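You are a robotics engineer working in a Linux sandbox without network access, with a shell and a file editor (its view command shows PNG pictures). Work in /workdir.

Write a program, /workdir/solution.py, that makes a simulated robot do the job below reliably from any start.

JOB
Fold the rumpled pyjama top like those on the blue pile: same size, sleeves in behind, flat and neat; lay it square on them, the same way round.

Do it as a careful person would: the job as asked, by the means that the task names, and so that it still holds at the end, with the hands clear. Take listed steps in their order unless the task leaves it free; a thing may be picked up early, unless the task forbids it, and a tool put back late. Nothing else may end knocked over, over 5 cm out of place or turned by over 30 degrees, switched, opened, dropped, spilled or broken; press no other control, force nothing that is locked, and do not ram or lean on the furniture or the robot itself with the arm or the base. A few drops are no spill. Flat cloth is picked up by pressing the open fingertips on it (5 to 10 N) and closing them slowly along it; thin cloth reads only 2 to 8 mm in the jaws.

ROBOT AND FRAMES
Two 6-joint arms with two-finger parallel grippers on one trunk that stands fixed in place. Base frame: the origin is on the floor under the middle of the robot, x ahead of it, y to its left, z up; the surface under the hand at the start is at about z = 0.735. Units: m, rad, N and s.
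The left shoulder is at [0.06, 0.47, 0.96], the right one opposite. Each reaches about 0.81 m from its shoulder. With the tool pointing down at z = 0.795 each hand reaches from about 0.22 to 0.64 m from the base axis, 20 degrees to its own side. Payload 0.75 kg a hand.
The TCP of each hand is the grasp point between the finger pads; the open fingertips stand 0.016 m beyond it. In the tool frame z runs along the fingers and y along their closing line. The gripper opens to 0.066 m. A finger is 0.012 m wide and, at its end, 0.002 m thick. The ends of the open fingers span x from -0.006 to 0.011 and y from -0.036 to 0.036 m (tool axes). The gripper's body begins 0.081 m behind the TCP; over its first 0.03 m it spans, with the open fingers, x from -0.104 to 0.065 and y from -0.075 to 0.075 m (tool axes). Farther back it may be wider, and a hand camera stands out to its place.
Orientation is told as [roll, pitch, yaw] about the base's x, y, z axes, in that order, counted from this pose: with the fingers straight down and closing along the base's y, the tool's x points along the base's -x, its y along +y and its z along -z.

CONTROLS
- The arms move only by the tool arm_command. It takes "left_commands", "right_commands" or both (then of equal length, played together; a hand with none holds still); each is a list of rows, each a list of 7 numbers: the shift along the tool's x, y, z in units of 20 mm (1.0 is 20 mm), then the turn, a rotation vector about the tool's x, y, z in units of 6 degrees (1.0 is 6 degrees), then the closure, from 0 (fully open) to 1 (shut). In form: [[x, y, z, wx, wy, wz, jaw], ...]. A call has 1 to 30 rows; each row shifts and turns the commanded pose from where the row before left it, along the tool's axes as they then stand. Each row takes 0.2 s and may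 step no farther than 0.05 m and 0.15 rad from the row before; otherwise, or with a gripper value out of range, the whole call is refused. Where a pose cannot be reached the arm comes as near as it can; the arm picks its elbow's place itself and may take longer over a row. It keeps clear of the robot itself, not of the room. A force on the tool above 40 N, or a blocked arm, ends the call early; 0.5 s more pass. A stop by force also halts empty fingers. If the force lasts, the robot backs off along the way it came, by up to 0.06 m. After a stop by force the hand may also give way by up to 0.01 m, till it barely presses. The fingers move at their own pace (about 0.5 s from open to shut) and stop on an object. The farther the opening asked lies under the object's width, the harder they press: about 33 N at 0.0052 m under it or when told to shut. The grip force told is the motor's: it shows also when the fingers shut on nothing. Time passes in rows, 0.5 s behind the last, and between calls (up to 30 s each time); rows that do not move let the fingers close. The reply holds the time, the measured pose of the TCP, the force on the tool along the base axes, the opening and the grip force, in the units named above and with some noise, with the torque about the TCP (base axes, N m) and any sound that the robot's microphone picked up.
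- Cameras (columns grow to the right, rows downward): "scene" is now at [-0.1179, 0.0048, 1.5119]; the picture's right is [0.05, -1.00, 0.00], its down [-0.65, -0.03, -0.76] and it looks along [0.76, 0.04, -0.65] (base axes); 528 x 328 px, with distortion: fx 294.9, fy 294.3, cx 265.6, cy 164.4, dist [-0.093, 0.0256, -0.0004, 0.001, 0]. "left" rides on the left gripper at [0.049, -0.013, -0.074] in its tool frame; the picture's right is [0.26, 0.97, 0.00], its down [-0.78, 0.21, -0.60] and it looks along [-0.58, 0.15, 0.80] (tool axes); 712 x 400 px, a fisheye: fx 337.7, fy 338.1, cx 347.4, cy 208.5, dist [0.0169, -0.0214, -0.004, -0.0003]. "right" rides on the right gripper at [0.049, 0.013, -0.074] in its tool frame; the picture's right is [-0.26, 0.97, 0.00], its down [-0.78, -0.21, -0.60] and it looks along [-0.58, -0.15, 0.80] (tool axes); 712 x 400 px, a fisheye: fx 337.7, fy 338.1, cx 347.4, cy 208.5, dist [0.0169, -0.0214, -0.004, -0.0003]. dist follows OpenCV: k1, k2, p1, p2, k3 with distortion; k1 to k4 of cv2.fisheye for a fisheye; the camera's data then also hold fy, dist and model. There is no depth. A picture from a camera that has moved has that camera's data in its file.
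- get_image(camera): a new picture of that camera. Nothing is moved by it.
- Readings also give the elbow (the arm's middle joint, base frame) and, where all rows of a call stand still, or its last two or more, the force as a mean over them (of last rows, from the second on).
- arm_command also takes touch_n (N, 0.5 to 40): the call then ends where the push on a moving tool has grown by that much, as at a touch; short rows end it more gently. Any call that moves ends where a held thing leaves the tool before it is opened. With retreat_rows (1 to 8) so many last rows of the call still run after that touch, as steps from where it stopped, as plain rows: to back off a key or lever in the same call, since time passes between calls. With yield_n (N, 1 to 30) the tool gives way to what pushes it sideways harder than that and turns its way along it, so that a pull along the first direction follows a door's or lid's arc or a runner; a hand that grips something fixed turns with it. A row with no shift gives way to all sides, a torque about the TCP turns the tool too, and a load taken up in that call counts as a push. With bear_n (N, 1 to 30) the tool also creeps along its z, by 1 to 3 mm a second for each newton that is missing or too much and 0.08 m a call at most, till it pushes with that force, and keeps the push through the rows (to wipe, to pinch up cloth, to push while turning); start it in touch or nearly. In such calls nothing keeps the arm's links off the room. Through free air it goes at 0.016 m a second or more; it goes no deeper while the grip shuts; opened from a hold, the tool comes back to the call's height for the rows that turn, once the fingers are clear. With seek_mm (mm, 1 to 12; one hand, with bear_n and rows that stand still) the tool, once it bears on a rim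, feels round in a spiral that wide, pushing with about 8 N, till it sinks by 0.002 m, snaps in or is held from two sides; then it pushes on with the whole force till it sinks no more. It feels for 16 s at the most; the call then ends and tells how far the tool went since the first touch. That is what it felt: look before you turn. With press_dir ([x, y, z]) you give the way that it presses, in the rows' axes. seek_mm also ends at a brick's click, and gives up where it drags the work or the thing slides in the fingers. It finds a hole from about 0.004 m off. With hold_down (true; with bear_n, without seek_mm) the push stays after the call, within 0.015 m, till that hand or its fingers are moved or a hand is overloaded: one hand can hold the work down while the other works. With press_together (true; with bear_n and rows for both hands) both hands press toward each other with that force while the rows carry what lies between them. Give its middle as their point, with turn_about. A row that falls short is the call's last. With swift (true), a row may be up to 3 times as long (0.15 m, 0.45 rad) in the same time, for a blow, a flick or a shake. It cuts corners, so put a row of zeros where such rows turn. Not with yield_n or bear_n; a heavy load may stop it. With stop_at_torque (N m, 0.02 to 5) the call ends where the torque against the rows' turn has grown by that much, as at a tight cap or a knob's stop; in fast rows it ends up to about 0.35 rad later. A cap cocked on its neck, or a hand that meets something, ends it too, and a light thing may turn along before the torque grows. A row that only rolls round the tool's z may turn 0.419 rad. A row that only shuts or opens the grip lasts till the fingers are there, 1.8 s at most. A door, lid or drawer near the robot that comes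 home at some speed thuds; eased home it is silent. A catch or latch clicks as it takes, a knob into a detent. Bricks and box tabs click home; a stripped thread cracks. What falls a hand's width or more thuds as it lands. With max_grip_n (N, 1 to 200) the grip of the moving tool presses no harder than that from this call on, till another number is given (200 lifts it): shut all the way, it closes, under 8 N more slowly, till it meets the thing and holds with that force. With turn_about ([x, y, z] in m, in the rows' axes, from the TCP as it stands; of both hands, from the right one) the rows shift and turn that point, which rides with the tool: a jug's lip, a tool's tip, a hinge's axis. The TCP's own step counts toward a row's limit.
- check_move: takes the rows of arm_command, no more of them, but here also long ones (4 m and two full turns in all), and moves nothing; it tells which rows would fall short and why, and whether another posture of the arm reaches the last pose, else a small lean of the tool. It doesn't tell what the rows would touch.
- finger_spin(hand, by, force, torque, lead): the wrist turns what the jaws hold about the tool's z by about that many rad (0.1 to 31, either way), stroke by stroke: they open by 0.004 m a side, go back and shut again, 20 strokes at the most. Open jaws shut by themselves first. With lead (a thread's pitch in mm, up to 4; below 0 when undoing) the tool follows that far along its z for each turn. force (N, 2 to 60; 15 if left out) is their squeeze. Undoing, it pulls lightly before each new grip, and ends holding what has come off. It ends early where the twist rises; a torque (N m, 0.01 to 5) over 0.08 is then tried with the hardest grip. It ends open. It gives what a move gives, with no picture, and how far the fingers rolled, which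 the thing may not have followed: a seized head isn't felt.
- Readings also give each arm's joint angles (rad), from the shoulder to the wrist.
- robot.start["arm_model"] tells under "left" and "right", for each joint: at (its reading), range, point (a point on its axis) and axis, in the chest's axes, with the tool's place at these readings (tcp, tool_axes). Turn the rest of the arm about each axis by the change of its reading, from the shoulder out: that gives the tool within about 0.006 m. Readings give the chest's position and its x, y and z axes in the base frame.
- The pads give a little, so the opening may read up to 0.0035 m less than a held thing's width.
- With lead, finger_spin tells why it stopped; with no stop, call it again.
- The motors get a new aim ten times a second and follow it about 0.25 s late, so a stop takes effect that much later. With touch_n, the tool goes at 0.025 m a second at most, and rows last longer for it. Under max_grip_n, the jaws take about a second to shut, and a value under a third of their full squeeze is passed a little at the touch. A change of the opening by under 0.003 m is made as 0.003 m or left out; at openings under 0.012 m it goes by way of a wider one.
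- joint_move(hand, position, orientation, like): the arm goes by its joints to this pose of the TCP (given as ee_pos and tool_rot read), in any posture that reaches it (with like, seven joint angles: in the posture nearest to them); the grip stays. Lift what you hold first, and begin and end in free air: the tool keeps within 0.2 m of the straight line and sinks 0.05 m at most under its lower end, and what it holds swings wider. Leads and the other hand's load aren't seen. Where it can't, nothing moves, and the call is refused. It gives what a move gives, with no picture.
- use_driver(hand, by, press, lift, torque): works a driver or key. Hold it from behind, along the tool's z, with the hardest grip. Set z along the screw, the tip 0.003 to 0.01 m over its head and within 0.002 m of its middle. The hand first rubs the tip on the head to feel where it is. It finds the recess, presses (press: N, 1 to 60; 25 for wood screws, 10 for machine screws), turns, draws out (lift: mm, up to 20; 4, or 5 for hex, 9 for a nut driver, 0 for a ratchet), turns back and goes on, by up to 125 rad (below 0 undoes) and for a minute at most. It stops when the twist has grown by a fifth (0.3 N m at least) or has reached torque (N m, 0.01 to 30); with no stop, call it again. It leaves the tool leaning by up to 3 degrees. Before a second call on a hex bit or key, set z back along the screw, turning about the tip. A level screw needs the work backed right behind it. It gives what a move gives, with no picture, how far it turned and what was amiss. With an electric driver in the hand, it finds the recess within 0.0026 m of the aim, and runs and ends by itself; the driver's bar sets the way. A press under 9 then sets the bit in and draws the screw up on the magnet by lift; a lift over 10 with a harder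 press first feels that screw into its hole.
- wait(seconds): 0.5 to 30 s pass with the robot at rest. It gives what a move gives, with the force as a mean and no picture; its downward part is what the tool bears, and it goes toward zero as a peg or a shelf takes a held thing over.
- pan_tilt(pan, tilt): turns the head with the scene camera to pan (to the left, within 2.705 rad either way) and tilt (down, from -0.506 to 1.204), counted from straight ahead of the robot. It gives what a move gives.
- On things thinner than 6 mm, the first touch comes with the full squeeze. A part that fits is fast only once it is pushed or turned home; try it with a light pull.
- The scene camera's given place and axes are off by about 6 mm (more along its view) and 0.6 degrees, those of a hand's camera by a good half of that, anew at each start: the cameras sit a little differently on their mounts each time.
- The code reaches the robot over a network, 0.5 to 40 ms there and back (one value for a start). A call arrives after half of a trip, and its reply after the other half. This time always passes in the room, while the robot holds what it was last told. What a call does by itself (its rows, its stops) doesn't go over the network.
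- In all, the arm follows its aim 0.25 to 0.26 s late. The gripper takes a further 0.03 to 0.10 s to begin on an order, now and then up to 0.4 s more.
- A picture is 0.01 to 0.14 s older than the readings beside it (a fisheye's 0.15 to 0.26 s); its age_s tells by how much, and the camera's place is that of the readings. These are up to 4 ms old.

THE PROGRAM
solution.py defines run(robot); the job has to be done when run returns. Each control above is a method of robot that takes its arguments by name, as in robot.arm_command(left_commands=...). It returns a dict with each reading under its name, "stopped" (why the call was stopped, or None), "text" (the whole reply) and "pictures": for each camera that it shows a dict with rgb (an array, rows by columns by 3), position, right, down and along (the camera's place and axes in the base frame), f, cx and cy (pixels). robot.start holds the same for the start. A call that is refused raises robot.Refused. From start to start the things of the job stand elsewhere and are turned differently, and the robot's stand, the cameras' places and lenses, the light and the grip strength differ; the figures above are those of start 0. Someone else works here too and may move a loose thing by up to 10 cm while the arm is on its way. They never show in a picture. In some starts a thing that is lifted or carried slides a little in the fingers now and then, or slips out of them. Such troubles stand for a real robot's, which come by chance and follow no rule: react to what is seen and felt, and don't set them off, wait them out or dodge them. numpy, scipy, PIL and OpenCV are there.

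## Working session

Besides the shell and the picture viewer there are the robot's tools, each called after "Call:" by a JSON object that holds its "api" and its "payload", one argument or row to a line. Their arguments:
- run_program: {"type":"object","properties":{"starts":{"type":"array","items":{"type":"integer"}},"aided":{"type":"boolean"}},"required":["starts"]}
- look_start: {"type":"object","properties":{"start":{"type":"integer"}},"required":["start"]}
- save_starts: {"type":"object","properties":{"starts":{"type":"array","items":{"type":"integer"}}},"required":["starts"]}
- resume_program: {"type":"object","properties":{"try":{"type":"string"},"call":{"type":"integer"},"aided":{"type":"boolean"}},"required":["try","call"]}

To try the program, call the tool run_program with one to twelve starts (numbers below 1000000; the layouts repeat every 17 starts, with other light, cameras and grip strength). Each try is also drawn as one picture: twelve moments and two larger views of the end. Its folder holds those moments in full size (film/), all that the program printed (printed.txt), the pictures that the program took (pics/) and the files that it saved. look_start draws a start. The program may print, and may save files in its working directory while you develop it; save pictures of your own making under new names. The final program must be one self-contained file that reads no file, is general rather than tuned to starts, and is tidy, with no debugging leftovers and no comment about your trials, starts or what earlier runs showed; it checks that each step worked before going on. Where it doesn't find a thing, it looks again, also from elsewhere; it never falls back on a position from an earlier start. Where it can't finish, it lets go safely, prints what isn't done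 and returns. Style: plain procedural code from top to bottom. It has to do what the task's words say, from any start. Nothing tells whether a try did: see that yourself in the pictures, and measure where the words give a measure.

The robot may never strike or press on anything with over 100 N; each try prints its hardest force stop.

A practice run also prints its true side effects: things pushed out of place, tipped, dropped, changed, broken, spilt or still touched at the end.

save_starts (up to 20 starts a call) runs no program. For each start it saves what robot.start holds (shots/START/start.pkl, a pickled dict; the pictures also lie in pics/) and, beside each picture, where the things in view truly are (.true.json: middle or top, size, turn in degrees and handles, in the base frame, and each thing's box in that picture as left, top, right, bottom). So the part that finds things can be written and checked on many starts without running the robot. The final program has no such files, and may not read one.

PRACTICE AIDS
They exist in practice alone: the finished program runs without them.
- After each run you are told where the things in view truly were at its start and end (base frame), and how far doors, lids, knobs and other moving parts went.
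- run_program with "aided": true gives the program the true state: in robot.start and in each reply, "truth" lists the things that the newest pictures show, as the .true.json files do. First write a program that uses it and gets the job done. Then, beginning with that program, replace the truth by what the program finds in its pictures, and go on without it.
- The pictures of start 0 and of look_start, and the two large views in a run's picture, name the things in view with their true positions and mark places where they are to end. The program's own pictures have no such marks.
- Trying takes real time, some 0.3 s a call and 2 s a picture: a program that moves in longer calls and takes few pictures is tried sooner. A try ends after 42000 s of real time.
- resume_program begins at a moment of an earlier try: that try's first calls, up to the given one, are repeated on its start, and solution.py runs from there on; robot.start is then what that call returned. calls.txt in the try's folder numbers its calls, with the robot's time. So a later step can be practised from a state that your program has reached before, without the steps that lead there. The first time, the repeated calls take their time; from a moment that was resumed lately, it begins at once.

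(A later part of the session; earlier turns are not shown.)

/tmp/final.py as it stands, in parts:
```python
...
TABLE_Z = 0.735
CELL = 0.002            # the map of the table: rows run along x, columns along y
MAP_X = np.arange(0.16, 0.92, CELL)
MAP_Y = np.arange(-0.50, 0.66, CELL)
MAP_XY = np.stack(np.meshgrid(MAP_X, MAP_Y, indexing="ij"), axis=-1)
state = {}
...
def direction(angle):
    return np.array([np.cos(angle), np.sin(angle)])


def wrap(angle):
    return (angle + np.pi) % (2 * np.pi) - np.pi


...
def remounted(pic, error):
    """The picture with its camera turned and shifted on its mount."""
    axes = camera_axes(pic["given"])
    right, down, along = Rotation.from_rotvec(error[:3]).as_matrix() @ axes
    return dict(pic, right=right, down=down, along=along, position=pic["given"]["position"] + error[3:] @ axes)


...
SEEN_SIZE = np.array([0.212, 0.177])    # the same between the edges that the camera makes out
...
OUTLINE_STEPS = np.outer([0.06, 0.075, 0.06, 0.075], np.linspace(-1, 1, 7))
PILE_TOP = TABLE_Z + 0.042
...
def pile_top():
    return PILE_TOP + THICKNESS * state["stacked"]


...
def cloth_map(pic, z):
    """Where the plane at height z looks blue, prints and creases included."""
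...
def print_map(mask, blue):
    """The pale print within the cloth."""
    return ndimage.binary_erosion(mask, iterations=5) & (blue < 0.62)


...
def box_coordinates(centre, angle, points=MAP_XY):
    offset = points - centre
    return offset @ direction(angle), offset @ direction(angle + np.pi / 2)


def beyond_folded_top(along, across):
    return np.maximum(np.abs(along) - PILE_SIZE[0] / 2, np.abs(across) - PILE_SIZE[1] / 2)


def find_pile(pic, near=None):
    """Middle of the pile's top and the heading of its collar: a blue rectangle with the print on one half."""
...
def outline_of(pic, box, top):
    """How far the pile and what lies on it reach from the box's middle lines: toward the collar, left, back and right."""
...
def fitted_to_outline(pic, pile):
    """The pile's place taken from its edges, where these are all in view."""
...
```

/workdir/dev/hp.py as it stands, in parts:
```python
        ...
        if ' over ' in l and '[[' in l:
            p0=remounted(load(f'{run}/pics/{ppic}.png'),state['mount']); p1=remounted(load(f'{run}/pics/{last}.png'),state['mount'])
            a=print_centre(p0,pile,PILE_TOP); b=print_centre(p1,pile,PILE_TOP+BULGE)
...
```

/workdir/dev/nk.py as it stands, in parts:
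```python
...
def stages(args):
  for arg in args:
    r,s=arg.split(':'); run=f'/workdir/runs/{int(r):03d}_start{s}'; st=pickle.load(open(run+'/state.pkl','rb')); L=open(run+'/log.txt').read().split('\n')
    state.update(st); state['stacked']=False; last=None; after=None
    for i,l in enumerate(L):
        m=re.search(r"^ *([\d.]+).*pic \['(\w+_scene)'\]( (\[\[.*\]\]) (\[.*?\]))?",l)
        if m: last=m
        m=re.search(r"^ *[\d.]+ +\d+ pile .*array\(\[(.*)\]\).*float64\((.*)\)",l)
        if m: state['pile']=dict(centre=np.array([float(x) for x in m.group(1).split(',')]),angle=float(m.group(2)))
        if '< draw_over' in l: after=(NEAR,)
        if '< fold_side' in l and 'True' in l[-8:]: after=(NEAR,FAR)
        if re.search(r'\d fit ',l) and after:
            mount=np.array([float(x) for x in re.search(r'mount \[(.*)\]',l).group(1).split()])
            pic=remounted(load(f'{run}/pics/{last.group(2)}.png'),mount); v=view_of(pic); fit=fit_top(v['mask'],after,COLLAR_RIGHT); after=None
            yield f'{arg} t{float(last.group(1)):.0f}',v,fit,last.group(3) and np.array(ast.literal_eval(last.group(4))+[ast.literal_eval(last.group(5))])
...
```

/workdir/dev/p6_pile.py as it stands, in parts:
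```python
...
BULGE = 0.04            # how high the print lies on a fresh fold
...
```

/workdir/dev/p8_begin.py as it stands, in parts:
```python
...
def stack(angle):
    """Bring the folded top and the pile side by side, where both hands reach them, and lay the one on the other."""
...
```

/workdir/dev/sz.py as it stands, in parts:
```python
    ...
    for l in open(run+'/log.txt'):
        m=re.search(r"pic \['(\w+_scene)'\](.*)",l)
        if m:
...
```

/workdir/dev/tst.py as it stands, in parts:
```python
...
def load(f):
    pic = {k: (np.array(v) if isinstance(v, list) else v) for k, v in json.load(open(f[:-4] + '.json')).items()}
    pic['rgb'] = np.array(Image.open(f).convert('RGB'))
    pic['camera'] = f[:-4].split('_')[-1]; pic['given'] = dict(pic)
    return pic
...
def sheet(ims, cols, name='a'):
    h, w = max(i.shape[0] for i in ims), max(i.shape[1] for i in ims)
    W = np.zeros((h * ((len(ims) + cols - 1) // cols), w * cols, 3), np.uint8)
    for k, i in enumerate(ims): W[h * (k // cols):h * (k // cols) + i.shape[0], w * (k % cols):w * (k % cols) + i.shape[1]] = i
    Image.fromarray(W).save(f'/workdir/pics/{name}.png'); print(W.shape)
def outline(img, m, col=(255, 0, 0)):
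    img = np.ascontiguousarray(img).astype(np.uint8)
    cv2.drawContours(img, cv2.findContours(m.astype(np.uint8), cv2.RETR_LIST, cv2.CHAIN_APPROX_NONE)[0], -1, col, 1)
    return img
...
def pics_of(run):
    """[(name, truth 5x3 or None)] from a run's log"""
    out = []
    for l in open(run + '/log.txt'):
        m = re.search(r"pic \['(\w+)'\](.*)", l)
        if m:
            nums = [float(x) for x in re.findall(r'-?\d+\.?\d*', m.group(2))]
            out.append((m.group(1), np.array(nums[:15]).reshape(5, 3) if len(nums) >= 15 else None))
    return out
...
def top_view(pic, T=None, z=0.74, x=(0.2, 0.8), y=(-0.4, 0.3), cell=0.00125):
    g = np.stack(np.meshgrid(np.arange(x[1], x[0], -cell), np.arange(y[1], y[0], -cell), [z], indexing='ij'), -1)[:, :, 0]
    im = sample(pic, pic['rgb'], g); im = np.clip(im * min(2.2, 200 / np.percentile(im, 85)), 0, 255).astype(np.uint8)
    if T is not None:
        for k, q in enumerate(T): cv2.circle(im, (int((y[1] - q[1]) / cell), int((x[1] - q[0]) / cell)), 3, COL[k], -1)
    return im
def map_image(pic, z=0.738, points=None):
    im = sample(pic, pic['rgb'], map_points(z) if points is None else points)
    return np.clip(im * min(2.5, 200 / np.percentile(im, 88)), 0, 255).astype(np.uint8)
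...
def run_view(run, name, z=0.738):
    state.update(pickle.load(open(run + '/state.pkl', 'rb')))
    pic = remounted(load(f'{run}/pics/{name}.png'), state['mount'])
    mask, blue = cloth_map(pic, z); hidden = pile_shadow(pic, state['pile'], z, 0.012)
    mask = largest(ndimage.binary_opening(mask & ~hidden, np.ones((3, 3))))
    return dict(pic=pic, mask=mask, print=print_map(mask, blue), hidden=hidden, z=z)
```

View /workdir/pics/a.png

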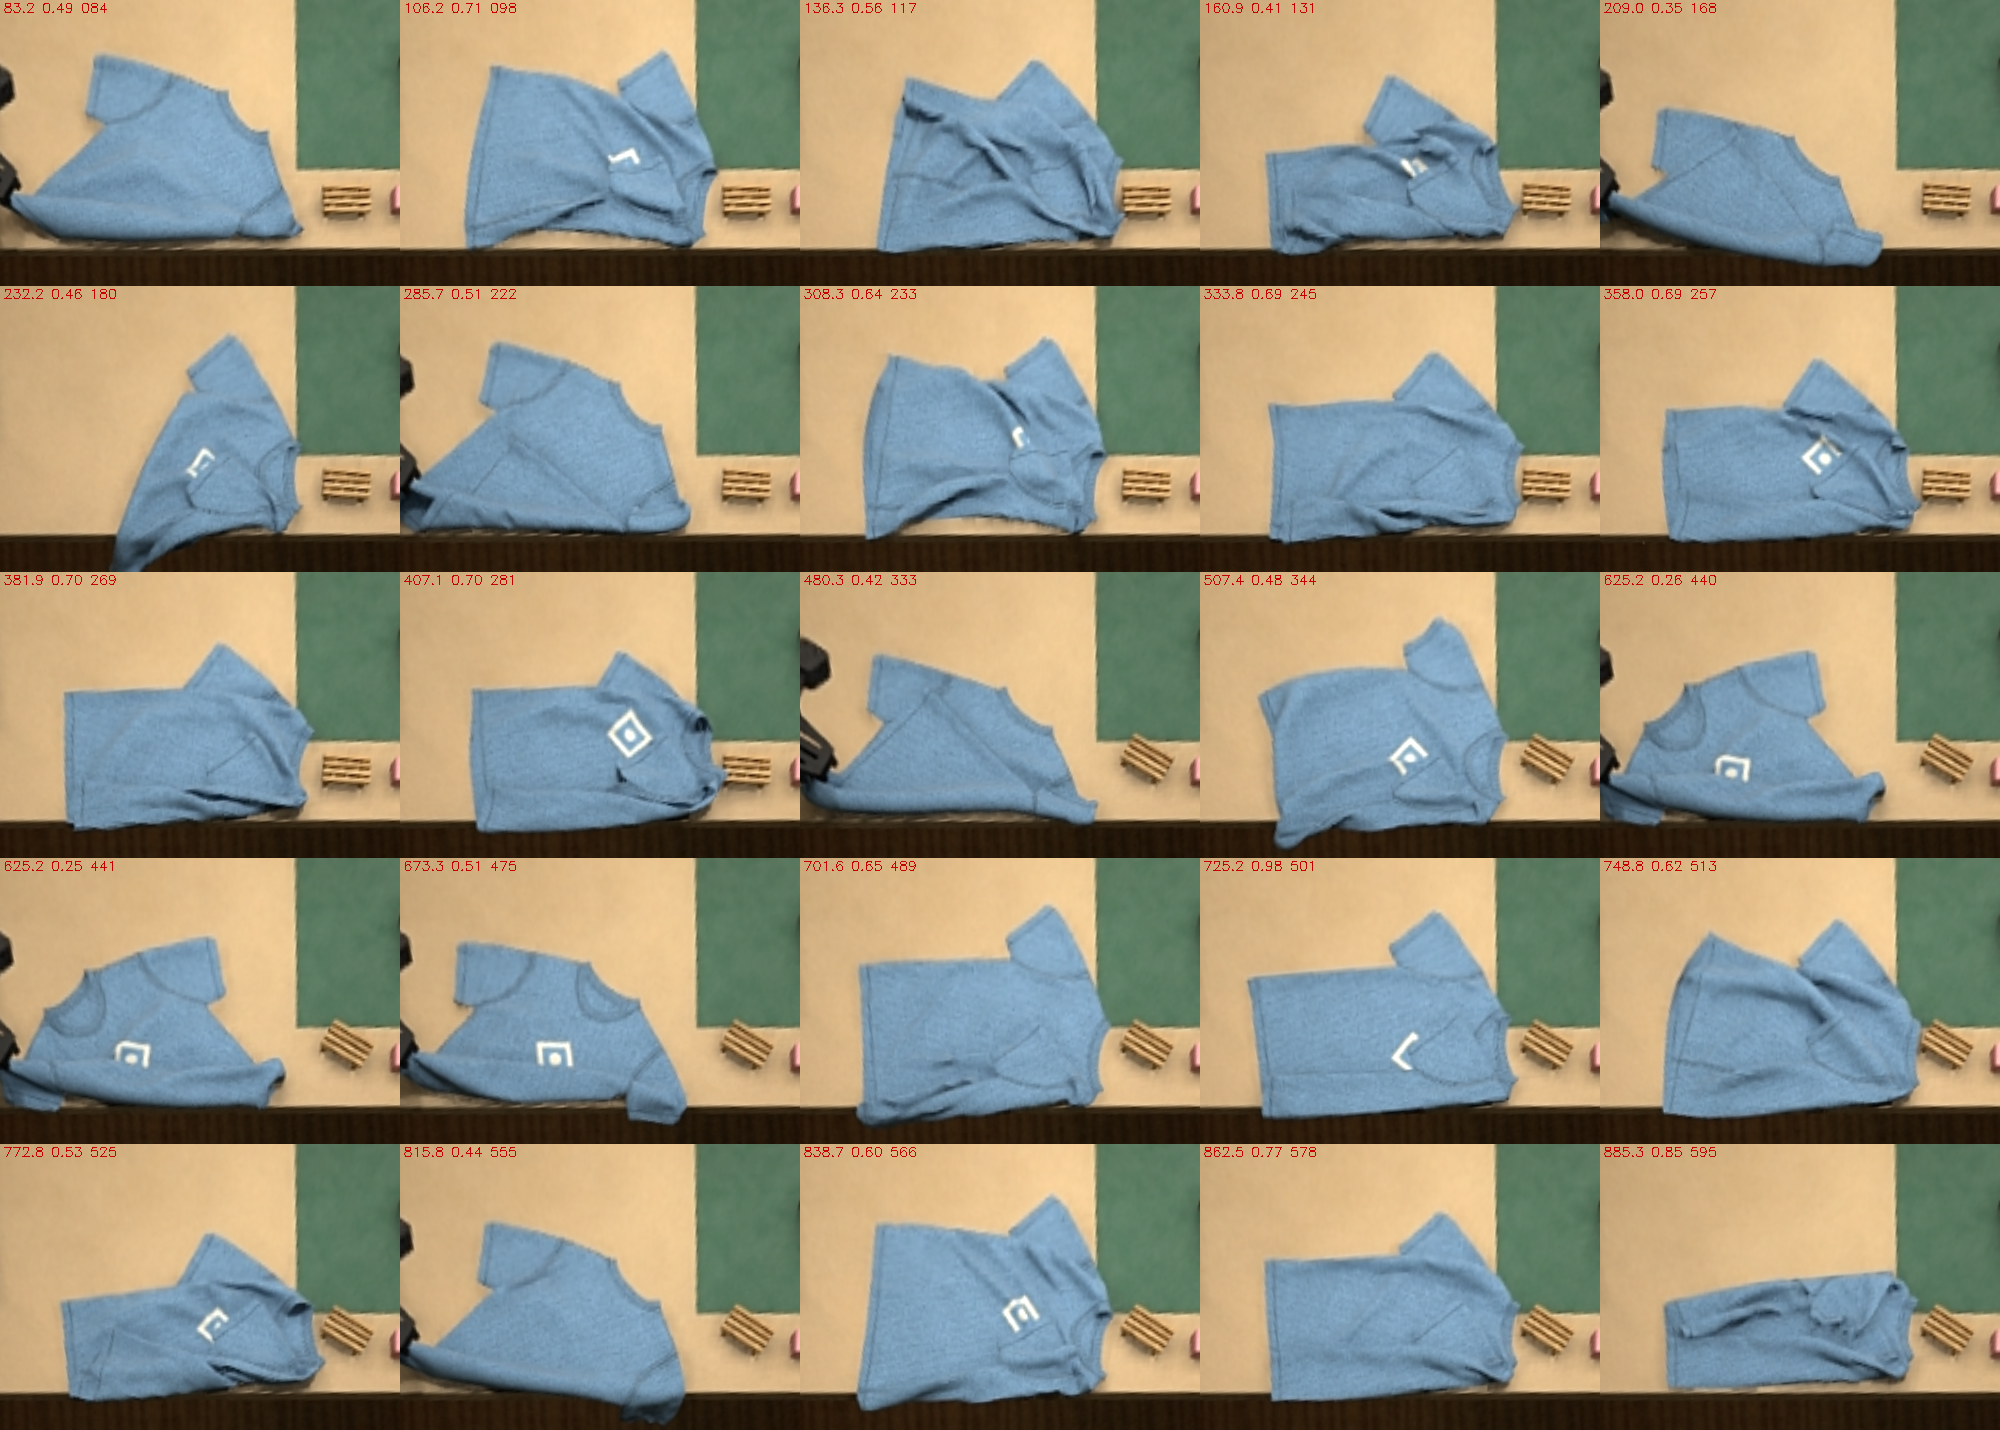

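```bash
cd /workdir/dev; cat > fs.py <<'EOF'
# fs.py RUN START... : scene at each fit after a draw_over
from tst import *
ims=[]
for s in sys.argv[2:]:
  run=f'/workdir/runs/{int(sys.argv[1]):03d}_start{s}'; st=pickle.load(open(run+'/state.pkl','rb')); go=False
  for l in open(run+'/log.txt'):
    m=re.search(r"pic \['(\w+_scene)'\]",l)
    if m: last=m.group(1)
    if '< draw_over' in l: go=l.split()[4]
    if re.search(r'\d fit ',l) and go:
        im=top_view(remounted(load(f'{run}/pics/{last}.png'),st['mount']),None,0.74,(0.2,0.66),(-0.4,0.24),0.002).copy(); cv2.putText(im,s+' '+l.split()[0]+' '+l.split()[3]+' '+go,(3,12),0,0.45,(200,0,0)); ims.append(im); go=False
sheet(ims,6)
EOF
python3 fs.py 51 172 173 174 175 176 178 179 180 181 182 183; awk '$1>725 && $1<749' ../runs/051_start177/log.txt | cut -c1-200
```

```text
(1150, 1920, 3)
 725.2  7344   #475 15  l[0.241 0.497 1.028] e[ 2. -3. -2.] F[ 4. -2. -6.] w66.0 q4=-0.0 r[ 0.243 -0.499  1.03 ] e[3. 1. 0.] F[ 2.  2. -7.] w66.0 q4=-0.0
 725.2  7344   #476 pic ['501_scene'] pile
 725.2  7345 pile {'score': np.float32(1.3286517), 'centre': array([0.532, 0.42 ]), 'angle': np.float64(0.04848062186919311)}
 725.2  7345 fine {'score': np.float32(1.3286517), 'centre': array([0.547, 0.428]), 'angle': np.float64(0.09664524507375057), 'size': array([0.206, 0.17 ])}
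 725.2  7345 fit 0.98 [ 0.388 -0.235] -85 [1.019 1.03 ] hem-1:1.0 hem1:1.0 nec-1:1.0 nec1:1.0 sho-1:1.0 sho1:1.0 sid-1:1.0 sid1:1.0 sle1:1.0 lane [-0.218  0.323] mount [ 0.003  0.002 -0.006 -0.003  0.
 725.2  7345 beside [0.09  0.193] 0.0010000000000000425
 730.0  7349   #477 17  l[0.448 0.178 0.795] e[-1.  2. -1.] F[ 3. -1.  5.] w49.6 q4=0.0 r[ 0.48  -0.184  0.79 ] e[-2. -3. -6.] F[3. 2. 5.] w50.0 q4=0.0
 730.0  7349   #478 pic ['503_left']
 730.0  7349 < find_again (<pic>, {pic:<pic>, mask:<(380, 581)>, print:<(380, 581)>, hidden:<(380, 581)>, z:0.738}, [0.45  0.179]) -> [-0.003  0.004]
 730.0  7350   #479 pic ['504_right']
 730.0  7350 < find_again (<pic>, {pic:<pic>, mask:<(380, 581)>, print:<(380, 581)>, hidden:<(380, 581)>, z:0.738}, [ 0.482 -0.184]) -> [-0.002 -0.004]
 731.4  7355   #480 3  l[0.444 0.182 0.755] e[-1. -0.  2.] F[-0.  1. 11.] w50.0 q4=0.0 r[ 0.475 -0.187  0.754] e[-2. -0.  1.] F[2. 0. 4.] w50.0 q4=0.0
 734.1  7389   #481 11  l[0.445 0.18  0.753] e[ 0. -2.  0.] F[ 1. -2. 12.] w4.1 q4=0.0 r[ 0.478 -0.187  0.752] e[ 0.  0. -1.] F[-10.  -6.  11.] w4.8 q4=0.0
 734.1  7389 < pinch ({left:{spot:[0.444 0.183], yaw:-1.487, lean:[ 0. -0.], out:[0.997 0.083], dip:0.000, opening:0.050, cost:0.000, offset:[-0.003  0.004]}, right:{spot: -> True
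 738.0  7423   #482 16  l[0.525 0.184 1.205] e[ 7. -3. -9.] F[-10.  11. -10.] w2.0 q4=-0.7 r[ 0.522 -0.2    1.211] e[ 4. -2. -3.] F[-7. -7. -8.] w4.4 q4=-0.7
 738.0  7424   #483 pic ['508_scene'] pile
 743.1  7461   #484 22  l[0.305 0.189 0.764] e[ 3.  2. -4.] F[ 2. -2.  4.] w2.0 q4=-0.6 r[ 0.303 -0.197  0.765] e[ 1.  0. -3.] F[1. 2. 4.] w4.4 q4=-0.6
 744.0  7468   #485 1  l[0.303 0.189 0.763] e[ 1.  2. -5.] F[ 1. -3.  5.] w33.0 q4=-0.6 r[ 0.301 -0.197  0.764] e[-1.  1. -4.] F[2. 3. 4.] w33.3 q4=-0.6
 745.2  7472   #486 3  l[0.306 0.183 0.856] e[ 4. -3. -2.] F[-1. -0. -7.] w33.0 q4=-0.4 r[ 0.305 -0.191  0.858] e[ 3.  7. -1.] F[-0. -1. -8.] w33.3 q4=-0.4
 745.2  7472 < draw_over (0.389, 0.315, 0.018) -> True
 745.2  7472 < turn_over ({pic:<pic>, mask:<(380, 581)>, print:<(380, 581)>, hidden:<(380, 581)>, z:0.738}, {nape:[ 0.388 -0.235], angle:-1.487, scale:[1.019 1.03 ], score:0.9 -> True
 748.8  7474   #487 15  l[0.243 0.498 1.028] e[ 3. -2. -2.] F[ 2. -2. -6.] w64.3 q4=-0.0 r[ 0.242 -0.497  1.031] e[2. 3. 1.] F[ 2.  1. -6.] w64.3 q4=-0.0
 748.8  7475   #488 pic ['513_scene'] pile
 748.8  7475 pile {'score': np.float32(1.3232609), 'centre': array([0.532, 0.424]), 'angle': np.float64(0.07046530629383563)}
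 748.8  7475 fine {'score': np.float32(1.3232609), 'centre': array([0.547, 0.43 ]), 'angle': np.float64(0.10353439581883292), 'size': array([0.207, 0.171])}
 748.8  7475 fit 0.62 [ 0.386 -0.247] -84 [0.984 1.026] hem-1:0.6 hem1:0.7 nec-1:1.0 nec1:1.0 sho-1:1.0 sho1:1.0 sid-1:1.0 sid1:0.2 sle1:0.9 lane [-0.218  0.324] mount [ 0.003  0.002 -0.006 -0.003  0.
 748.8  7475 beside [0.08 0.19] -0.006999999999999965
```

View /workdir/pics/a.png

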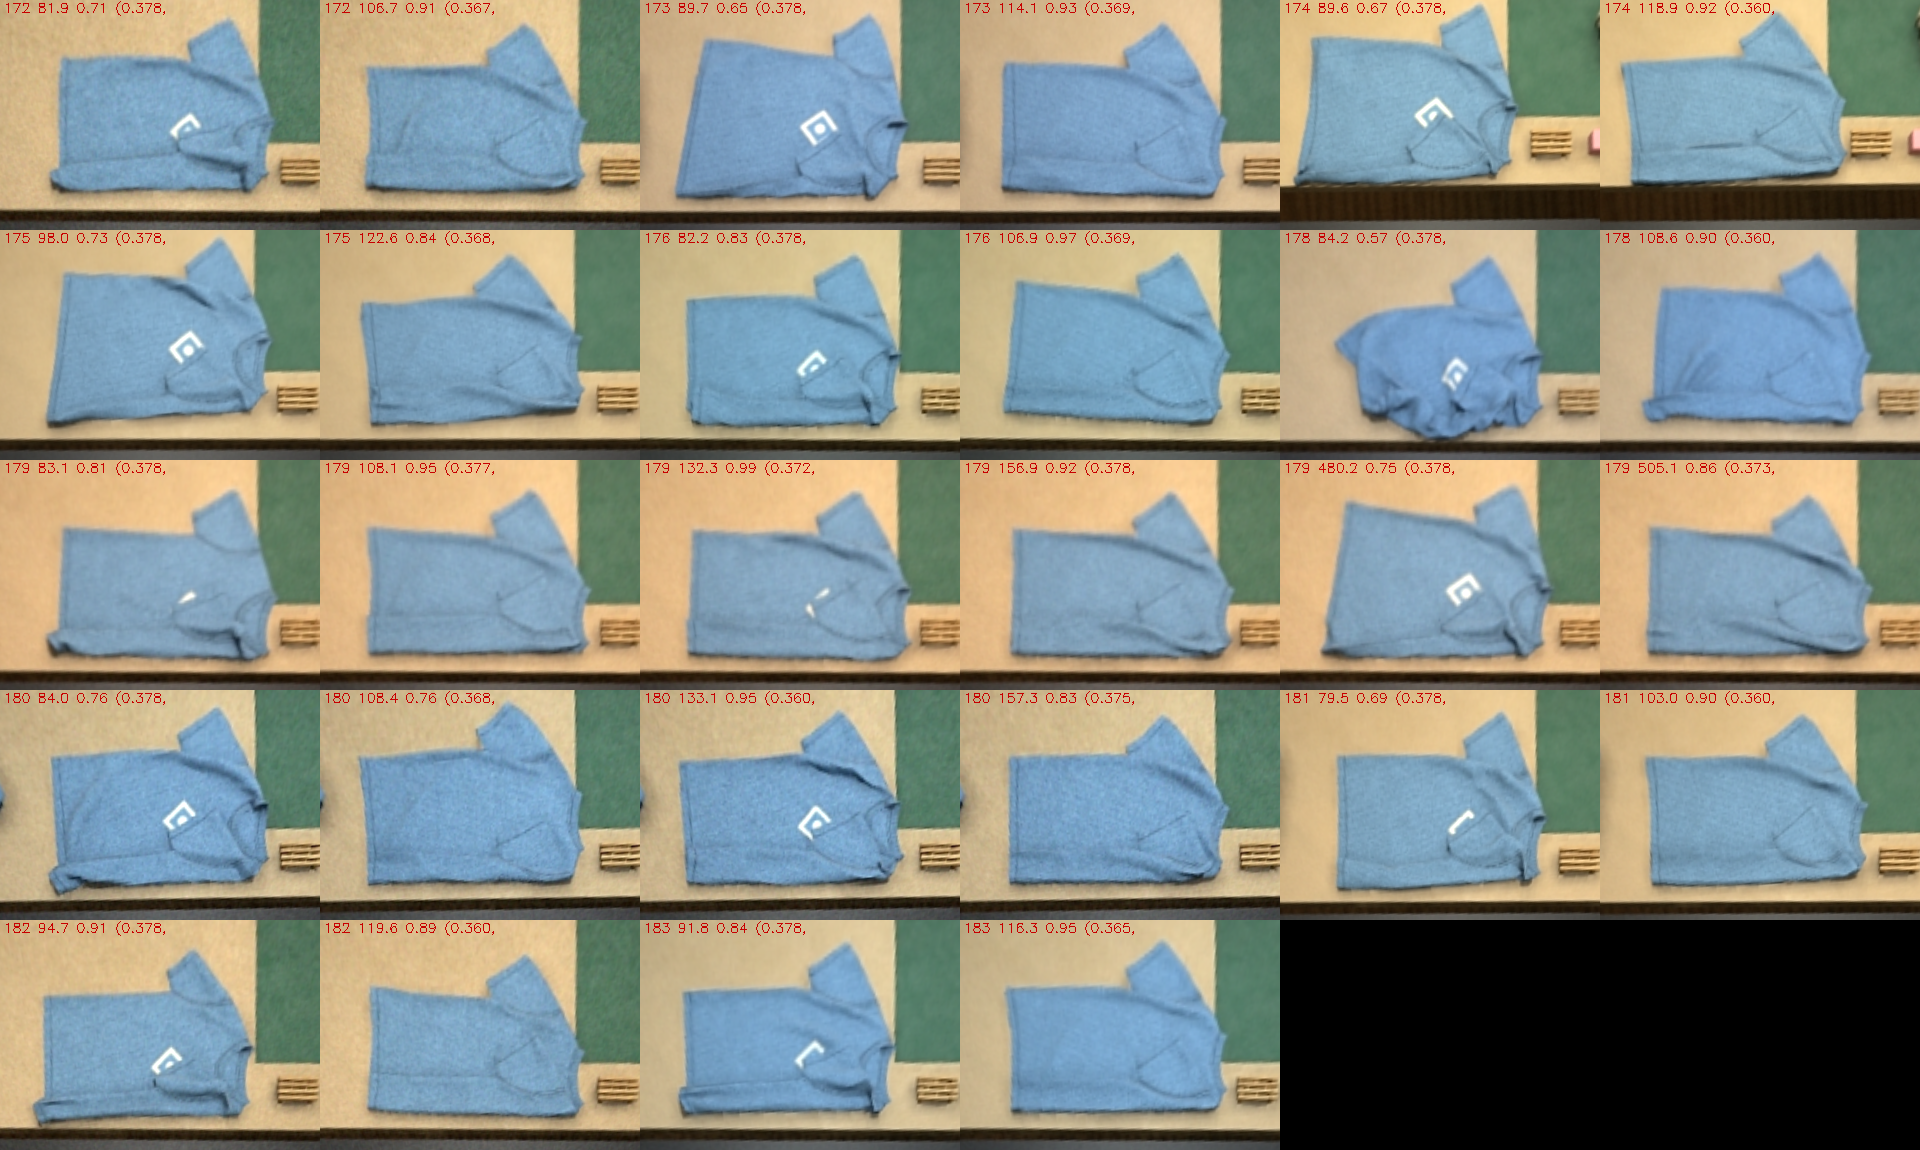

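```bash
cd /workdir/dev; cat > jw.py <<'EOF'
import sys,glob,re
for r in sys.argv[1:]:
  for run in sorted(glob.glob(f'/workdir/runs/{int(r):03d}_start*')):
    w={}; seq=[]; out=None; z={}
    for l in open(run+'/log.txt'):
        f=re.findall(r' ([lr])\[([^\]]*)\] e\[[^\]]*\] F\[([^\]]*)\] w(-?[\d.]+)',l)
        for h,p,F,v in f: w[h]=float(v); z[h]=(p.split()[2],F.split()[2])
        if f: seq.append((w.get('l'),w.get('r')))
        if '< pinch' in l: n=len(seq); seq=seq[-1:]; zz=dict(z)
        if '< find_again' in l: seq=[]
        if '< draw_over' in l: out=f"{run[-12:]} {l.split()[0]:>6} {l.split()[5]} calls{n} {seq[:3]} {zz}"
        if re.search(r'\d fit ',l) and out: print(out,l.split()[3]); out=None
EOF
python3 jw.py 51 49 | grep -v 0.355
```

```text
051_start172  103.1 0.315, calls2 [(5.2, 5.2), (3.3, 3.3), (3.3, 3.7)] {'l': ('0.753', '12.'), 'r': ('0.753', '11.')} 0.91
051_start173  110.5 0.315, calls2 [(4.5, 4.9), (2.9, 4.9), (2.7, 4.9)] {'l': ('0.752', '12.'), 'r': ('0.753', '12.')} 0.93
051_start174  115.3 0.315, calls2 [(5.9, 3.4), (4.0, 3.4), (3.8, 3.4)] {'l': ('0.753', '9.'), 'r': ('0.752', '13.')} 0.92
051_start175  119.1 0.315, calls2 [(4.1, 5.3), (3.9, 3.9), (3.8, 3.8)] {'l': ('0.754', '11.'), 'r': ('0.752', '11.')} 0.84
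051_start176  103.3 0.315, calls2 [(3.2, 3.7), (3.0, 3.7), (2.9, 3.6)] {'l': ('0.754', '14.'), 'r': ('0.754', '11.')} 0.97
051_start177  132.7 0.315, calls5 [(3.7, 5.4), (2.0, 4.8), (2.0, 4.8)] {'l': ('0.754', '10.'), 'r': ('0.752', '10.')} 0.56
051_start177  157.3 0.315, calls2 [(4.4, 4.8), (4.1, 4.4), (3.7, 4.1)] {'l': ('0.753', '10.'), 'r': ('0.752', '12.')} 0.41
051_start177  330.2 0.315, calls2 [(4.4, 4.4), (4.4, 4.1), (4.4, 4.1)] {'l': ('0.753', '10.'), 'r': ('0.752', '10.')} 0.69
051_start177  354.4 0.315, calls2 [(4.4, 4.4), (4.1, 4.1), (3.7, 3.7)] {'l': ('0.753', '10.'), 'r': ('0.752', '11.')} 0.69
051_start177  378.1 0.315, calls2 [(6.1, 3.7), (3.1, 3.4), (3.1, 3.4)] {'l': ('0.754', '10.'), 'r': ('0.751', '12.')} 0.70
051_start177  403.5 0.315, calls2 [(4.4, 4.8), (4.1, 4.4), (4.1, 4.4)] {'l': ('0.753', '12.'), 'r': ('0.752', '11.')} 0.70
051_start177  721.6 0.315, calls2 [(3.1, 4.4), (3.1, 4.1), (3.1, 3.1)] {'l': ('0.753', '9.'), 'r': ('0.752', '12.')} 0.98
051_start177  745.2 0.315, calls2 [(4.1, 4.8), (2.0, 4.4), (2.0, 4.4)] {'l': ('0.753', '12.'), 'r': ('0.752', '11.')} 0.62
051_start177  769.2 0.315, calls2 [(4.4, 4.4), (4.1, 4.1), (3.7, 4.1)] {'l': ('0.753', '10.'), 'r': ('0.752', '12.')} 0.53
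051_start177  858.9 0.315, calls2 [(4.4, 4.8), (4.1, 4.1), (4.1, 2.7)] {'l': ('0.753', '9.'), 'r': ('0.752', '12.')} 0.77
051_start178  104.8 0.315, calls2 [(4.3, 4.3), (4.1, 4.1), (4.0, 4.1)] {'l': ('0.75', '12.'), 'r': ('0.753', '12.')} 0.90
051_start179  104.5 0.315, calls2 [(7.0, 5.9), (3.2, 5.6), (3.2, 5.3)] {'l': ('0.753', '12.'), 'r': ('0.755', '11.')} 0.95
051_start179  128.7 0.315, calls2 [(4.6, 3.5), (4.2, 3.5), (4.2, 3.5)] {'l': ('0.753', '11.'), 'r': ('0.753', '10.')} 0.99
051_start179  153.4 0.315, calls2 [(3.2, 5.3), (3.2, 4.9), (3.2, 4.9)] {'l': ('0.754', '9.'), 'r': ('0.753', '13.')} 0.92
051_start179  501.6 0.315, calls2 [(3.8, 4.6), (3.5, 4.6), (3.2, 4.6)] {'l': ('0.754', '11.'), 'r': ('0.753', '11.')} 0.86
051_start180  104.7 0.315, calls2 [(4.2, 5.1), (3.8, 4.5), (3.8, 4.5)] {'l': ('0.753', '12.'), 'r': ('0.754', '11.')} 0.76
051_start180  129.5 0.315, calls2 [(4.5, 4.8), (4.2, 4.5), (4.2, 4.5)] {'l': ('0.753', '11.'), 'r': ('0.753', '12.')} 0.95
051_start180  153.8 0.315, calls2 [(8.6, 6.7), (3.2, 5.8), (3.2, 5.8)] {'l': ('0.753', '12.'), 'r': ('0.753', '11.')} 0.83
051_start181   99.5 0.315, calls2 [(4.3, 3.6), (4.1, 3.1), (4.1, 3.1)] {'l': ('0.755', '11.'), 'r': ('0.752', '14.')} 0.90
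051_start182  116.1 0.315, calls2 [(4.0, 4.0), (3.6, 4.0), (3.6, 4.0)] {'l': ('0.753', '12.'), 'r': ('0.753', '10.')} 0.89
051_start183  112.8 0.315, calls2 [(8.7, 4.6), (3.4, 4.3), (3.2, 4.3)] {'l': ('0.753', '12.'), 'r': ('0.751', '12.')} 0.95
049_start136  146.1 0.315, calls2 [(5.0, 3.7), (3.1, 3.7), (2.8, 3.4)] {'l': ('0.754', '13.'), 'r': ('0.755', '13.')} 0.88
049_start136  171.5 0.315, calls2 [(4.7, 5.3), (4.3, 5.0), (4.0, 5.0)] {'l': ('0.754', '10.'), 'r': ('0.754', '12.')} 0.89
049_start137  102.8 0.315, calls2 [(6.0, 4.3), (3.3, 4.2), (3.2, 4.0)] {'l': ('0.755', '12.'), 'r': ('0.754', '12.')} 0.98
049_start139  102.5 0.315, calls2 [(2.4, 3.7), (2.4, 3.7), (2.4, 3.7)] {'l': ('0.751', '12.'), 'r': ('0.754', '10.')} 0.61
049_start139  127.3 0.315, calls2 [(3.4, 4.1), (2.0, 4.1), (1.7, 4.1)] {'l': ('0.751', '11.'), 'r': ('0.753', '11.')} 0.83
049_start139  152.2 0.315, calls2 [(3.7, 4.4), (3.1, 4.1), (3.1, 4.1)] {'l': ('0.752', '11.'), 'r': ('0.753', '11.')} 0.71
049_start139  175.9 0.315, calls2 [(3.1, 3.7), (2.7, 3.7), (2.7, 3.7)] {'l': ('0.752', '14.'), 'r': ('0.753', '9.')} 0.90
049_start139  283.7 0.315, calls2 [(3.7, 4.1), (3.7, 3.7), (3.4, 3.7)] {'l': ('0.751', '14.'), 'r': ('0.753', '11.')} 0.92
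049_start140  124.6 0.315, calls2 [(3.2, 3.2), (3.0, 3.2), (2.8, 3.2)] {'l': ('0.753', '11.'), 'r': ('0.752', '13.')} 0.93
049_start140  473.8 0.315, calls2 [(4.0, 4.0), (3.8, 4.0), (3.8, 4.0)] {'l': ('0.753', '12.'), 'r': ('0.752', '12.')} 0.97
049_start140  499.4 0.315, calls2 [(3.4, 4.0), (3.2, 3.8), (3.2, 3.6)] {'l': ('0.753', '10.'), 'r': ('0.752', '13.')} 0.93
049_start141  132.5 0.315, calls2 [(5.6, 4.6), (4.9, 4.6), (3.2, 4.6)] {'l': ('0.753', '11.'), 'r': ('0.751', '12.')} 0.94
049_start141  156.2 0.315, calls2 [(4.2, 4.2), (3.8, 3.5), (3.8, 2.4)] {'l': ('0.753', '10.'), 'r': ('0.751', '13.')} 0.89
049_start141  179.2 0.315, calls2 [(4.2, 4.9), (4.2, 2.8), (4.2, 2.8)] {'l': ('0.753', '12.'), 'r': ('0.751', '10.')} 0.88
049_start143  114.6 0.315, calls5 [(4.8, 4.8), (4.4, 4.4), (4.2, 4.4)] {'l': ('0.753', '11.'), 'r': ('0.752', '12.')} 0.89
049_start144   97.7 0.315, calls2 [(5.2, 5.2), (4.4, 4.8), (4.1, 4.8)] {'l': ('0.751', '12.'), 'r': ('0.753', '12.')} 0.90
049_start146  103.2 0.315, calls2 [(5.0, 5.6), (4.3, 3.3), (4.3, 3.3)] {'l': ('0.753', '10.'), 'r': ('0.753', '12.')} 0.95
049_start148  116.2 0.315, calls2 [(5.1, 5.1), (3.1, 4.8), (2.9, 4.8)] {'l': ('0.753', '12.'), 'r': ('0.753', '11.')} 0.90
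049_start149  116.8 0.315, calls2 [(4.0, 4.0), (4.0, 3.6), (3.6, 3.6)] {'l': ('0.753', '9.'), 'r': ('0.751', '13.')} 0.96
049_start150   99.1 0.315, calls2 [(3.6, 5.0), (3.5, 4.5), (3.5, 4.5)] {'l': ('0.753', '10.'), 'r': ('0.754', '11.')} 0.96
049_start152  105.7 0.315, calls2 [(4.2, 6.1), (3.8, 5.8), (3.8, 5.4)] {'l': ('0.751', '12.'), 'r': ('0.754', '12.')} 0.87
```

```bash
cd /workdir/dev; cat > pe.py <<'EOF'
from tst import *
note=lambda *a:None
# stacked pile estimates after the return slide
TR={172:(.442,.445,-120),173:(.437,.343,-78),174:(.459,.374,-105),175:(.466,.241,-64),176:(.528,.384,-98),177:(.555,.428,-77),178:(.453,.41,-89),179:(.505,.43,-110),180:(.479,.35,-56),181:(.45,.336,-101),182:(.476,.326,-116)}
cases=[]
for s,t in TR.items():
    run=f'/workdir/runs/051_start{s}'; fs=sorted(glob.glob(run+'/pics/*_scene.png'))
    cases.append((run,fs[-1] if s!=179 else run+'/pics/435_scene.png',np.array(t[:2]),np.radians(t[2]+90)))
for run in sorted(glob.glob('/workdir/runs/04[789]_*')+glob.glob('/workdir/runs/050_*')):
    L=open(run+'/log.txt').read()
    if 'TRUE wiped' not in L: continue
    l=[l for l in L.split('\n') if '_scene' in l][-1]; P=re.findall(r'\(([^)]*)\)',l.split('pile')[1])
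    if not P: continue
    p=max([[float(x) for x in q.split(',')] for q in P],key=lambda q:q[2])
    cases.append((run,run+'/pics/'+re.search(r"'(\w+)'",l).group(1)+'.png',np.array(p[:2]),np.radians(p[3])))
def find2(pic, near, top, zp):
    mask = cloth_map(pic, top)[0] & cloth_map(pic, TABLE_Z + 0.012)[0]
    layers = [layer[::2, ::2].astype(np.float32) for layer in (mask, print_map(*cloth_map(pic, zp)))]
    grid = np.stack(np.meshgrid(*[np.arange(-45, 46) * 2 * CELL] * 2, indexing="ij"), axis=-1)
    best = (-np.inf,)
    angles = near["angle"] + np.radians(np.arange(-30, 31, 1.5))
    allowed = np.linalg.norm(MAP_XY[::2, ::2] - near["centre"], axis=-1) < 0.12
    for angle in angles:
        along, across = box_coordinates(0.0, angle, grid)
        outside = beyond_folded_top(along, across)
        rim, band = (outside < -0.005) & (outside > -0.03), (outside > 0.0) & (outside < 0.025)
        spot = np.abs(along + 0.05) + np.abs(across) < 0.05
        kernels = rim / rim.sum() - band / band.sum(), spot / spot.sum()
        score = allowed * sum(cv2.filter2D(layer, -1, kernel.astype(np.float32), borderType=cv2.BORDER_CONSTANT) for layer, kernel in zip(layers, kernels))
        row, column = np.unravel_index(score.argmax(), score.shape)
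        best = max(best, (score.max(), MAP_X[2 * row], MAP_Y[2 * column], wrap(angle)))
    return {"score": best[0], "centre": np.array(best[1:3]), "angle": best[3]}
for run,f,c,a in cases:
    st=pickle.load(open(run+'/state.pkl','rb')); state.update(st); state['stacked']=True
    pic=remounted(load(f),st['mount']); near=dict(centre=c,angle=a)
    e=lambda p: f"[{p['score']:.2f} {np.round((p['centre']-c)*1000)} {np.degrees(wrap(p['angle']-a)):4.0f}]".ljust(26)
    A=find_pile(pic,near); B=find2(pic,near,PILE_TOP+0.02,PILE_TOP+BULGE)
    print(run[-12:],e(A),e(fitted_to_outline(pic,A)),e(B),e(fitted_to_outline(pic,B)))
EOF
python3 pe.py
```

```text
051_start172 [0.66 [-22.  -1.]   -4]    [0.66 [10.  1.]  -16]      [0.63 [-14.  15.]   -4]    [0.63 [10.  1.]  -16]     
051_start173 [1.16 [-17.  -3.]   -4]    [1.16 [-2.  4.]   -4]      [1.03 [-25.  -3.]   -7]    [1.03 [-2.  4.]   -4]     
051_start174 [1.10 [-11.  14.]  -30]    [1.10 [ 2. 20.]  -11]      [1.17 [-23.  22.]   -3]    [1.17 [ 2. 20.]   -2]     
051_start175 [1.24 [-14.   7.]   -3]    [1.24 [ 4. 11.]    1]      [1.22 [-14.   7.]   -3]    [1.22 [ 4. 11.]    1]     
051_start176 [1.24 [ -8. -12.]   -4]    [1.24 [ 6. -3.]   -4]      [0.97 [-8. -8.]    4]      [0.97 [ 6. -3.]   -4]     
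051_start177 [1.09 [-15.  20.]   -6]    [1.09 [ 5. 30.]   -4]      [1.25 [-11.  28.]  -15]    [1.25 [ 5. 30.]   -4]     
051_start178 [1.27 [-9.  6.]   -4]      [1.27 [ 6. 14.]   -5]      [1.21 [-5. 10.]   -3]      [1.21 [ 7. 14.]   -6]     
051_start179 [1.09 [11. 30.]  -15]      [1.09 [11. 30.]  -15]      [1.19 [-5. 18.]   -1]      [1.19 [-5. 18.]   -1]     
051_start180 [1.15 [-15.   2.]    0]    [1.15 [-2.  7.]   -0]      [1.04 [-27.  -6.]   -1]    [1.04 [-2.  7.]   -1]     
051_start181 [1.14 [-14.   8.]   -7]    [1.14 [-4. 11.]   -4]      [1.09 [-34.  12.]    0]    [1.09 [-5. 12.]   -1]     
051_start182 [1.07 [ 4. -6.]  -19]      [1.07 [9. 2.]   -7]        [1.09 [-4.  2.]   -7]      [1.09 [10.  2.]   -6]     
047_start106 [1.19 [-27. -11.]   -7]    [1.19 [-10.  -3.]   -1]    [0.98 [-47. -19.]    4]    [0.98 [-47. -19.]    4]   
/047_start86 [1.19 [-25. -13.]   -2]    [1.19 [-9. -2.]   -2]      [0.97 [-49. -17.]    0]    [0.97 [-49. -17.]    0]   
/047_start94 [0.41 [-30. -11.]   -3]    [0.41 [-30. -11.]   -3]    [0.19 [-14. -11.]  -25]    [0.19 [-14. -11.]  -25]   
/047_start96 [0.36 [-18. -20.]   -3]    [0.36 [-18. -20.]   -3]    [0.24 [ -2. -20.]    1]    [0.24 [ -2. -20.]    1]   
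048_start120 [1.44 [-51.  14.]   -2]    [1.44 [-28.  23.]   -0]    [1.14 [-47.  18.]    0]    [1.14 [-28.  23.]   -0]   
048_start122 [1.28 [-16.  -1.]   -9]    [1.28 [-2.  7.]   -5]      [1.06 [-36.  -1.]   -3]    [1.06 [-2.  8.]   -4]     
048_start124 [1.32 [-18.   3.]   -2]    [1.32 [-4. 10.]    1]      [1.11 [-30.  -1.]    2]    [1.11 [-5. 10.]    2]     
048_start126 [0.91 [-23.  14.]   -3]    [0.91 [12. 20.]   -6]      [0.64 [ 9. 22.]   -7]      [0.64 [11. 21.]   -8]     
049_start136 [1.08 [-14.  11.]  -16]    [1.08 [-7. 10.]   -4]      [1.08 [-30.  11.]   -6]    [1.08 [-6. 10.]   -3]     
049_start137 [1.23 [2. 5.]  -21]        [1.23 [ 8. 12.]   -6]      [1.22 [-10.   9.]   -2]    [1.22 [ 7. 12.]   -4]     
049_start139 [1.23 [-16.  -4.]   -4]    [1.23 [-1.  0.]   -4]      [1.06 [-16.  -8.]   -4]    [1.06 [-1.  0.]   -4]     
049_start140 [1.25 [-7. 14.]   -1]      [1.25 [ 8. 18.]   -2]      [1.40 [-3. 14.]    0]      [1.40 [ 8. 18.]   -2]     
049_start141 [1.23 [-5. -5.]   -2]      [1.23 [ 8. -0.]   -2]      [1.10 [-5. -5.]   -3]      [1.10 [ 9. -0.]   -2]     
049_start143 [1.16 [-11.  19.]   -3]    [1.16 [ 9. 28.]   -1]      [1.18 [-11.  27.]   -4]    [1.18 [ 9. 28.]   -2]     
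049_start144 [1.09 [-4. 16.]  -30]      [1.09 [ 3. 17.]   -8]      [1.17 [-8. 16.]   -4]      [1.17 [ 3. 17.]   -4]     
049_start146 [1.10 [-25.  -5.]   -3]    [1.10 [-7.  6.]   -0]      [1.09 [-21.  -1.]   -1]    [1.09 [-7.  6.]   -0]     
049_start148 [1.15 [-4.  4.]  -17]      [1.15 [10.  8.]   -5]      [1.10 [-12.  12.]    0]    [1.10 [10.  8.]   -5]     
049_start150 [1.14 [-14.   3.]   -3]    [1.14 [ 4. 10.]   -2]      [1.21 [-6.  7.]   -3]      [1.21 [ 5. 10.]   -2]     
049_start152 [1.09 [-2. 13.]    2]      [1.09 [18. 17.]    0]      [1.24 [ 6. 13.]    3]      [1.24 [18. 17.]    1]     
050_start155 [1.14 [-10.  -6.]  -21]    [1.14 [ 2. -1.]   -7]      [1.06 [-6. -6.]    0]      [1.06 [ 2. -1.]   -5]     
050_start159 [1.19 [-12.  -9.]   -2]    [1.19 [7. 1.]   -1]        [1.16 [-12.  -1.]    0]    [1.16 [7. 1.]   -1]       
050_start162 [1.10 [-7.  6.]  -18]      [1.10 [4. 9.]   -5]        [1.13 [-11.   6.]   -3]    [1.13 [4. 9.]   -5]       
050_start164 [1.16 [-8.  8.]   -8]      [1.16 [-2. 14.]   -7]      [0.93 [-28.  12.]    3]    [0.93 [-4. 16.]   -5]     
```

```bash
cd /workdir/dev; sed -i '/^def find2/,$d' pe.py; cat > pe2.py <<'EOF'
from pe import *
ims=[]
def two(pic,pile):
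    for _ in range(3):
        reach = outline_of(pic, pile, pile_top())[2:]
        turn = np.mean([np.polyfit(steps, side, 1)[0] for steps, side in zip(OUTLINE_STEPS[2:], reach)])
        lack = SEEN_SIZE / 2 - np.median(reach,axis=1)
        pile = dict(pile, centre=pile["centre"] + lack[0] * direction(pile["angle"]) + lack[1] * direction(pile["angle"] + np.pi / 2), angle=pile["angle"] - np.clip(turn,-0.2,0.2))
    return pile
for run,f,c,a in cases:
    st=pickle.load(open(run+'/state.pkl','rb')); state.update(st); state['stacked']=True
    pic=remounted(load(f),st['mount']); near=dict(centre=c,angle=a)
    e=lambda p: f"[{p['score']:.2f} {np.round((p['centre']-c)*1000)} {np.degrees(wrap(p['angle']-a)):4.0f}]".ljust(26)
    A=find_pile(pic,near)
    print(run[-12:],e(A),e(two(pic,A)),e(two(pic,dict(A,angle=a+0.15))),e(two(pic,dict(A,angle=a-0.15))))
    if A['score']<1: ims.append(np.ascontiguousarray(outline(map_image(pic,0.79),cloth_map(pic,0.79)[0])[::-1,::-1]))
sheet(ims,2)
EOF
python3 pe2.py
```

```text
051_start172 [0.66 [-22.  -1.]   -4]    [0.66 [15. -3.]  -18]      [0.66 [14. -7.]  -18]      [0.66 [15. -3.]  -18]     
051_start173 [1.16 [-17.  -3.]   -4]    [1.16 [-1.  5.]   -2]      [1.16 [-1.  6.]   -1]      [1.16 [-1.  6.]   -2]     
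051_start174 [1.10 [-11.  14.]  -30]    [1.10 [-1. 12.]   -5]      [1.10 [-0.  9.]   -4]      [1.10 [-0.  9.]   -4]     
051_start175 [1.24 [-14.   7.]   -3]    [1.24 [-1.  4.]   -0]      [1.24 [-2.  4.]   -0]      [1.24 [-1.  4.]   -0]     
051_start176 [1.24 [ -8. -12.]   -4]    [1.24 [ 6. -1.]   -5]      [1.24 [ 6. -1.]   -5]      [1.24 [ 6. -1.]   -5]     
051_start177 [1.09 [-15.  20.]   -6]    [1.09 [-3. 27.]   -3]      [1.09 [-3. 27.]   -3]      [1.09 [-3. 27.]   -3]     
051_start178 [1.27 [-9.  6.]   -4]      [1.27 [-1. 11.]   -4]      [1.27 [-1. 11.]   -5]      [1.27 [-1. 11.]   -5]     
051_start179 [1.09 [11. 30.]  -15]      [1.09 [-2. -2.]   -1]      [1.09 [-3. -3.]   -1]      [1.09 [-3. -3.]   -1]     
051_start180 [1.15 [-15.   2.]    0]    [1.15 [-2.  4.]    1]      [1.15 [-2.  4.]    2]      [1.15 [-2.  4.]    1]     
051_start181 [1.14 [-14.   8.]   -7]    [1.14 [-0.  8.]   -6]      [1.14 [-0.  8.]   -6]      [1.14 [-0.  8.]   -5]     
051_start182 [1.07 [ 4. -6.]  -19]      [1.07 [7. 3.]   -7]        [1.07 [6. 2.]   -6]        [1.07 [7. 3.]   -7]       
047_start106 [1.19 [-27. -11.]   -7]    [1.19 [-1.  6.]  -11]      [1.19 [-1.  8.]   -3]      [1.19 [-1.  7.]  -13]     
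/047_start86 [1.19 [-25. -13.]   -2]    [1.19 [0. 6.]   -8]        [1.19 [-1. 12.]   -0]      [1.19 [-0.  7.]   -9]     
/047_start94 [0.41 [-30. -11.]   -3]    [0.41 [702. 383.]    8]    [0.41 [654. 460.]   12]    [0.41 [760. 256.]   -9]   
/047_start96 [0.36 [-18. -20.]   -3]    [0.36 [725. 366.]   -3]    [0.36 [633. 508.]    9]    [0.36 [759. 292.]   -9]   
048_start120 [1.44 [-51.  14.]   -2]    [1.44 [-37.  21.]   -1]    [1.44 [-37.  21.]   -1]    [1.44 [-36.  21.]   -1]   
048_start122 [1.28 [-16.  -1.]   -9]    [1.28 [1. 5.]   -2]        [1.28 [1. 5.]   -2]        [1.28 [1. 5.]   -2]       
048_start124 [1.32 [-18.   3.]   -2]    [1.32 [2. 5.]    2]        [1.32 [1. 5.]    2]        [1.32 [2. 4.]    2]       
048_start126 [0.91 [-23.  14.]   -3]    [0.91 [ 0. 22.]   -5]      [0.91 [ 0. 22.]   -5]      [0.91 [ 0. 21.]   -5]     
049_start136 [1.08 [-14.  11.]  -16]    [1.08 [-1.  7.]   -3]      [1.08 [-0.  7.]   -2]      [1.08 [-1.  6.]   -3]     
049_start137 [1.23 [2. 5.]  -21]        [1.23 [ 5. 11.]   -6]      [1.23 [ 6. 11.]   -5]      [1.23 [ 5. 10.]   -5]     
049_start139 [1.23 [-16.  -4.]   -4]    [1.23 [-4.  1.]   -2]      [1.23 [-4.  1.]   -2]      [1.23 [-4.  1.]   -2]     
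049_start140 [1.25 [-7. 14.]   -1]      [1.25 [-1. 16.]   -5]      [1.25 [-2. 16.]   -4]      [1.25 [-2. 16.]   -5]     
049_start141 [1.23 [-5. -5.]   -2]      [1.23 [ 7. -4.]   -1]      [1.23 [ 8. -5.]    0]      [1.23 [ 7. -4.]   -1]     
049_start143 [1.16 [-11.  19.]   -3]    [1.16 [10. 20.]   -4]      [1.16 [11. 20.]   -4]      [1.16 [11. 20.]   -4]     
049_start144 [1.09 [-4. 16.]  -30]      [1.09 [ 2. 14.]   -5]      [1.09 [ 3. 13.]   -4]      [1.09 [ 3. 13.]   -4]     
049_start146 [1.10 [-25.  -5.]   -3]    [1.10 [-9.  5.]   -1]      [1.10 [-9.  5.]   -1]      [1.10 [-9.  5.]   -1]     
049_start148 [1.15 [-4.  4.]  -17]      [1.15 [9. 5.]   -5]        [1.15 [9. 5.]   -5]        [1.15 [9. 5.]   -5]       
049_start150 [1.14 [-14.   3.]   -3]    [1.14 [0. 9.]   -4]        [1.14 [0. 9.]   -4]        [1.14 [0. 9.]   -4]       
049_start152 [1.09 [-2. 13.]    2]      [1.09 [ 5. 13.]   -5]      [1.09 [ 5. 13.]   -5]      [1.09 [ 5. 13.]   -4]     
050_start155 [1.14 [-10.  -6.]  -21]    [1.14 [3. 1.]   -5]        [1.14 [2. 1.]   -5]        [1.14 [3. 0.]   -5]       
050_start159 [1.19 [-12.  -9.]   -2]    [1.19 [-1. -0.]   -2]      [1.19 [-0. -1.]   -2]      [1.19 [-1. -0.]   -2]     
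050_start162 [1.10 [-7.  6.]  -18]      [1.10 [0. 7.]   -5]        [1.10 [-1.  6.]   -5]      [1.10 [-0.  6.]   -5]     
050_start164 [1.16 [-8.  8.]   -8]      [1.16 [ 2. 14.]   -4]      [1.16 [ 2. 14.]   -4]      [1.16 [ 2. 14.]   -4]     
(760, 1162, 3)
```

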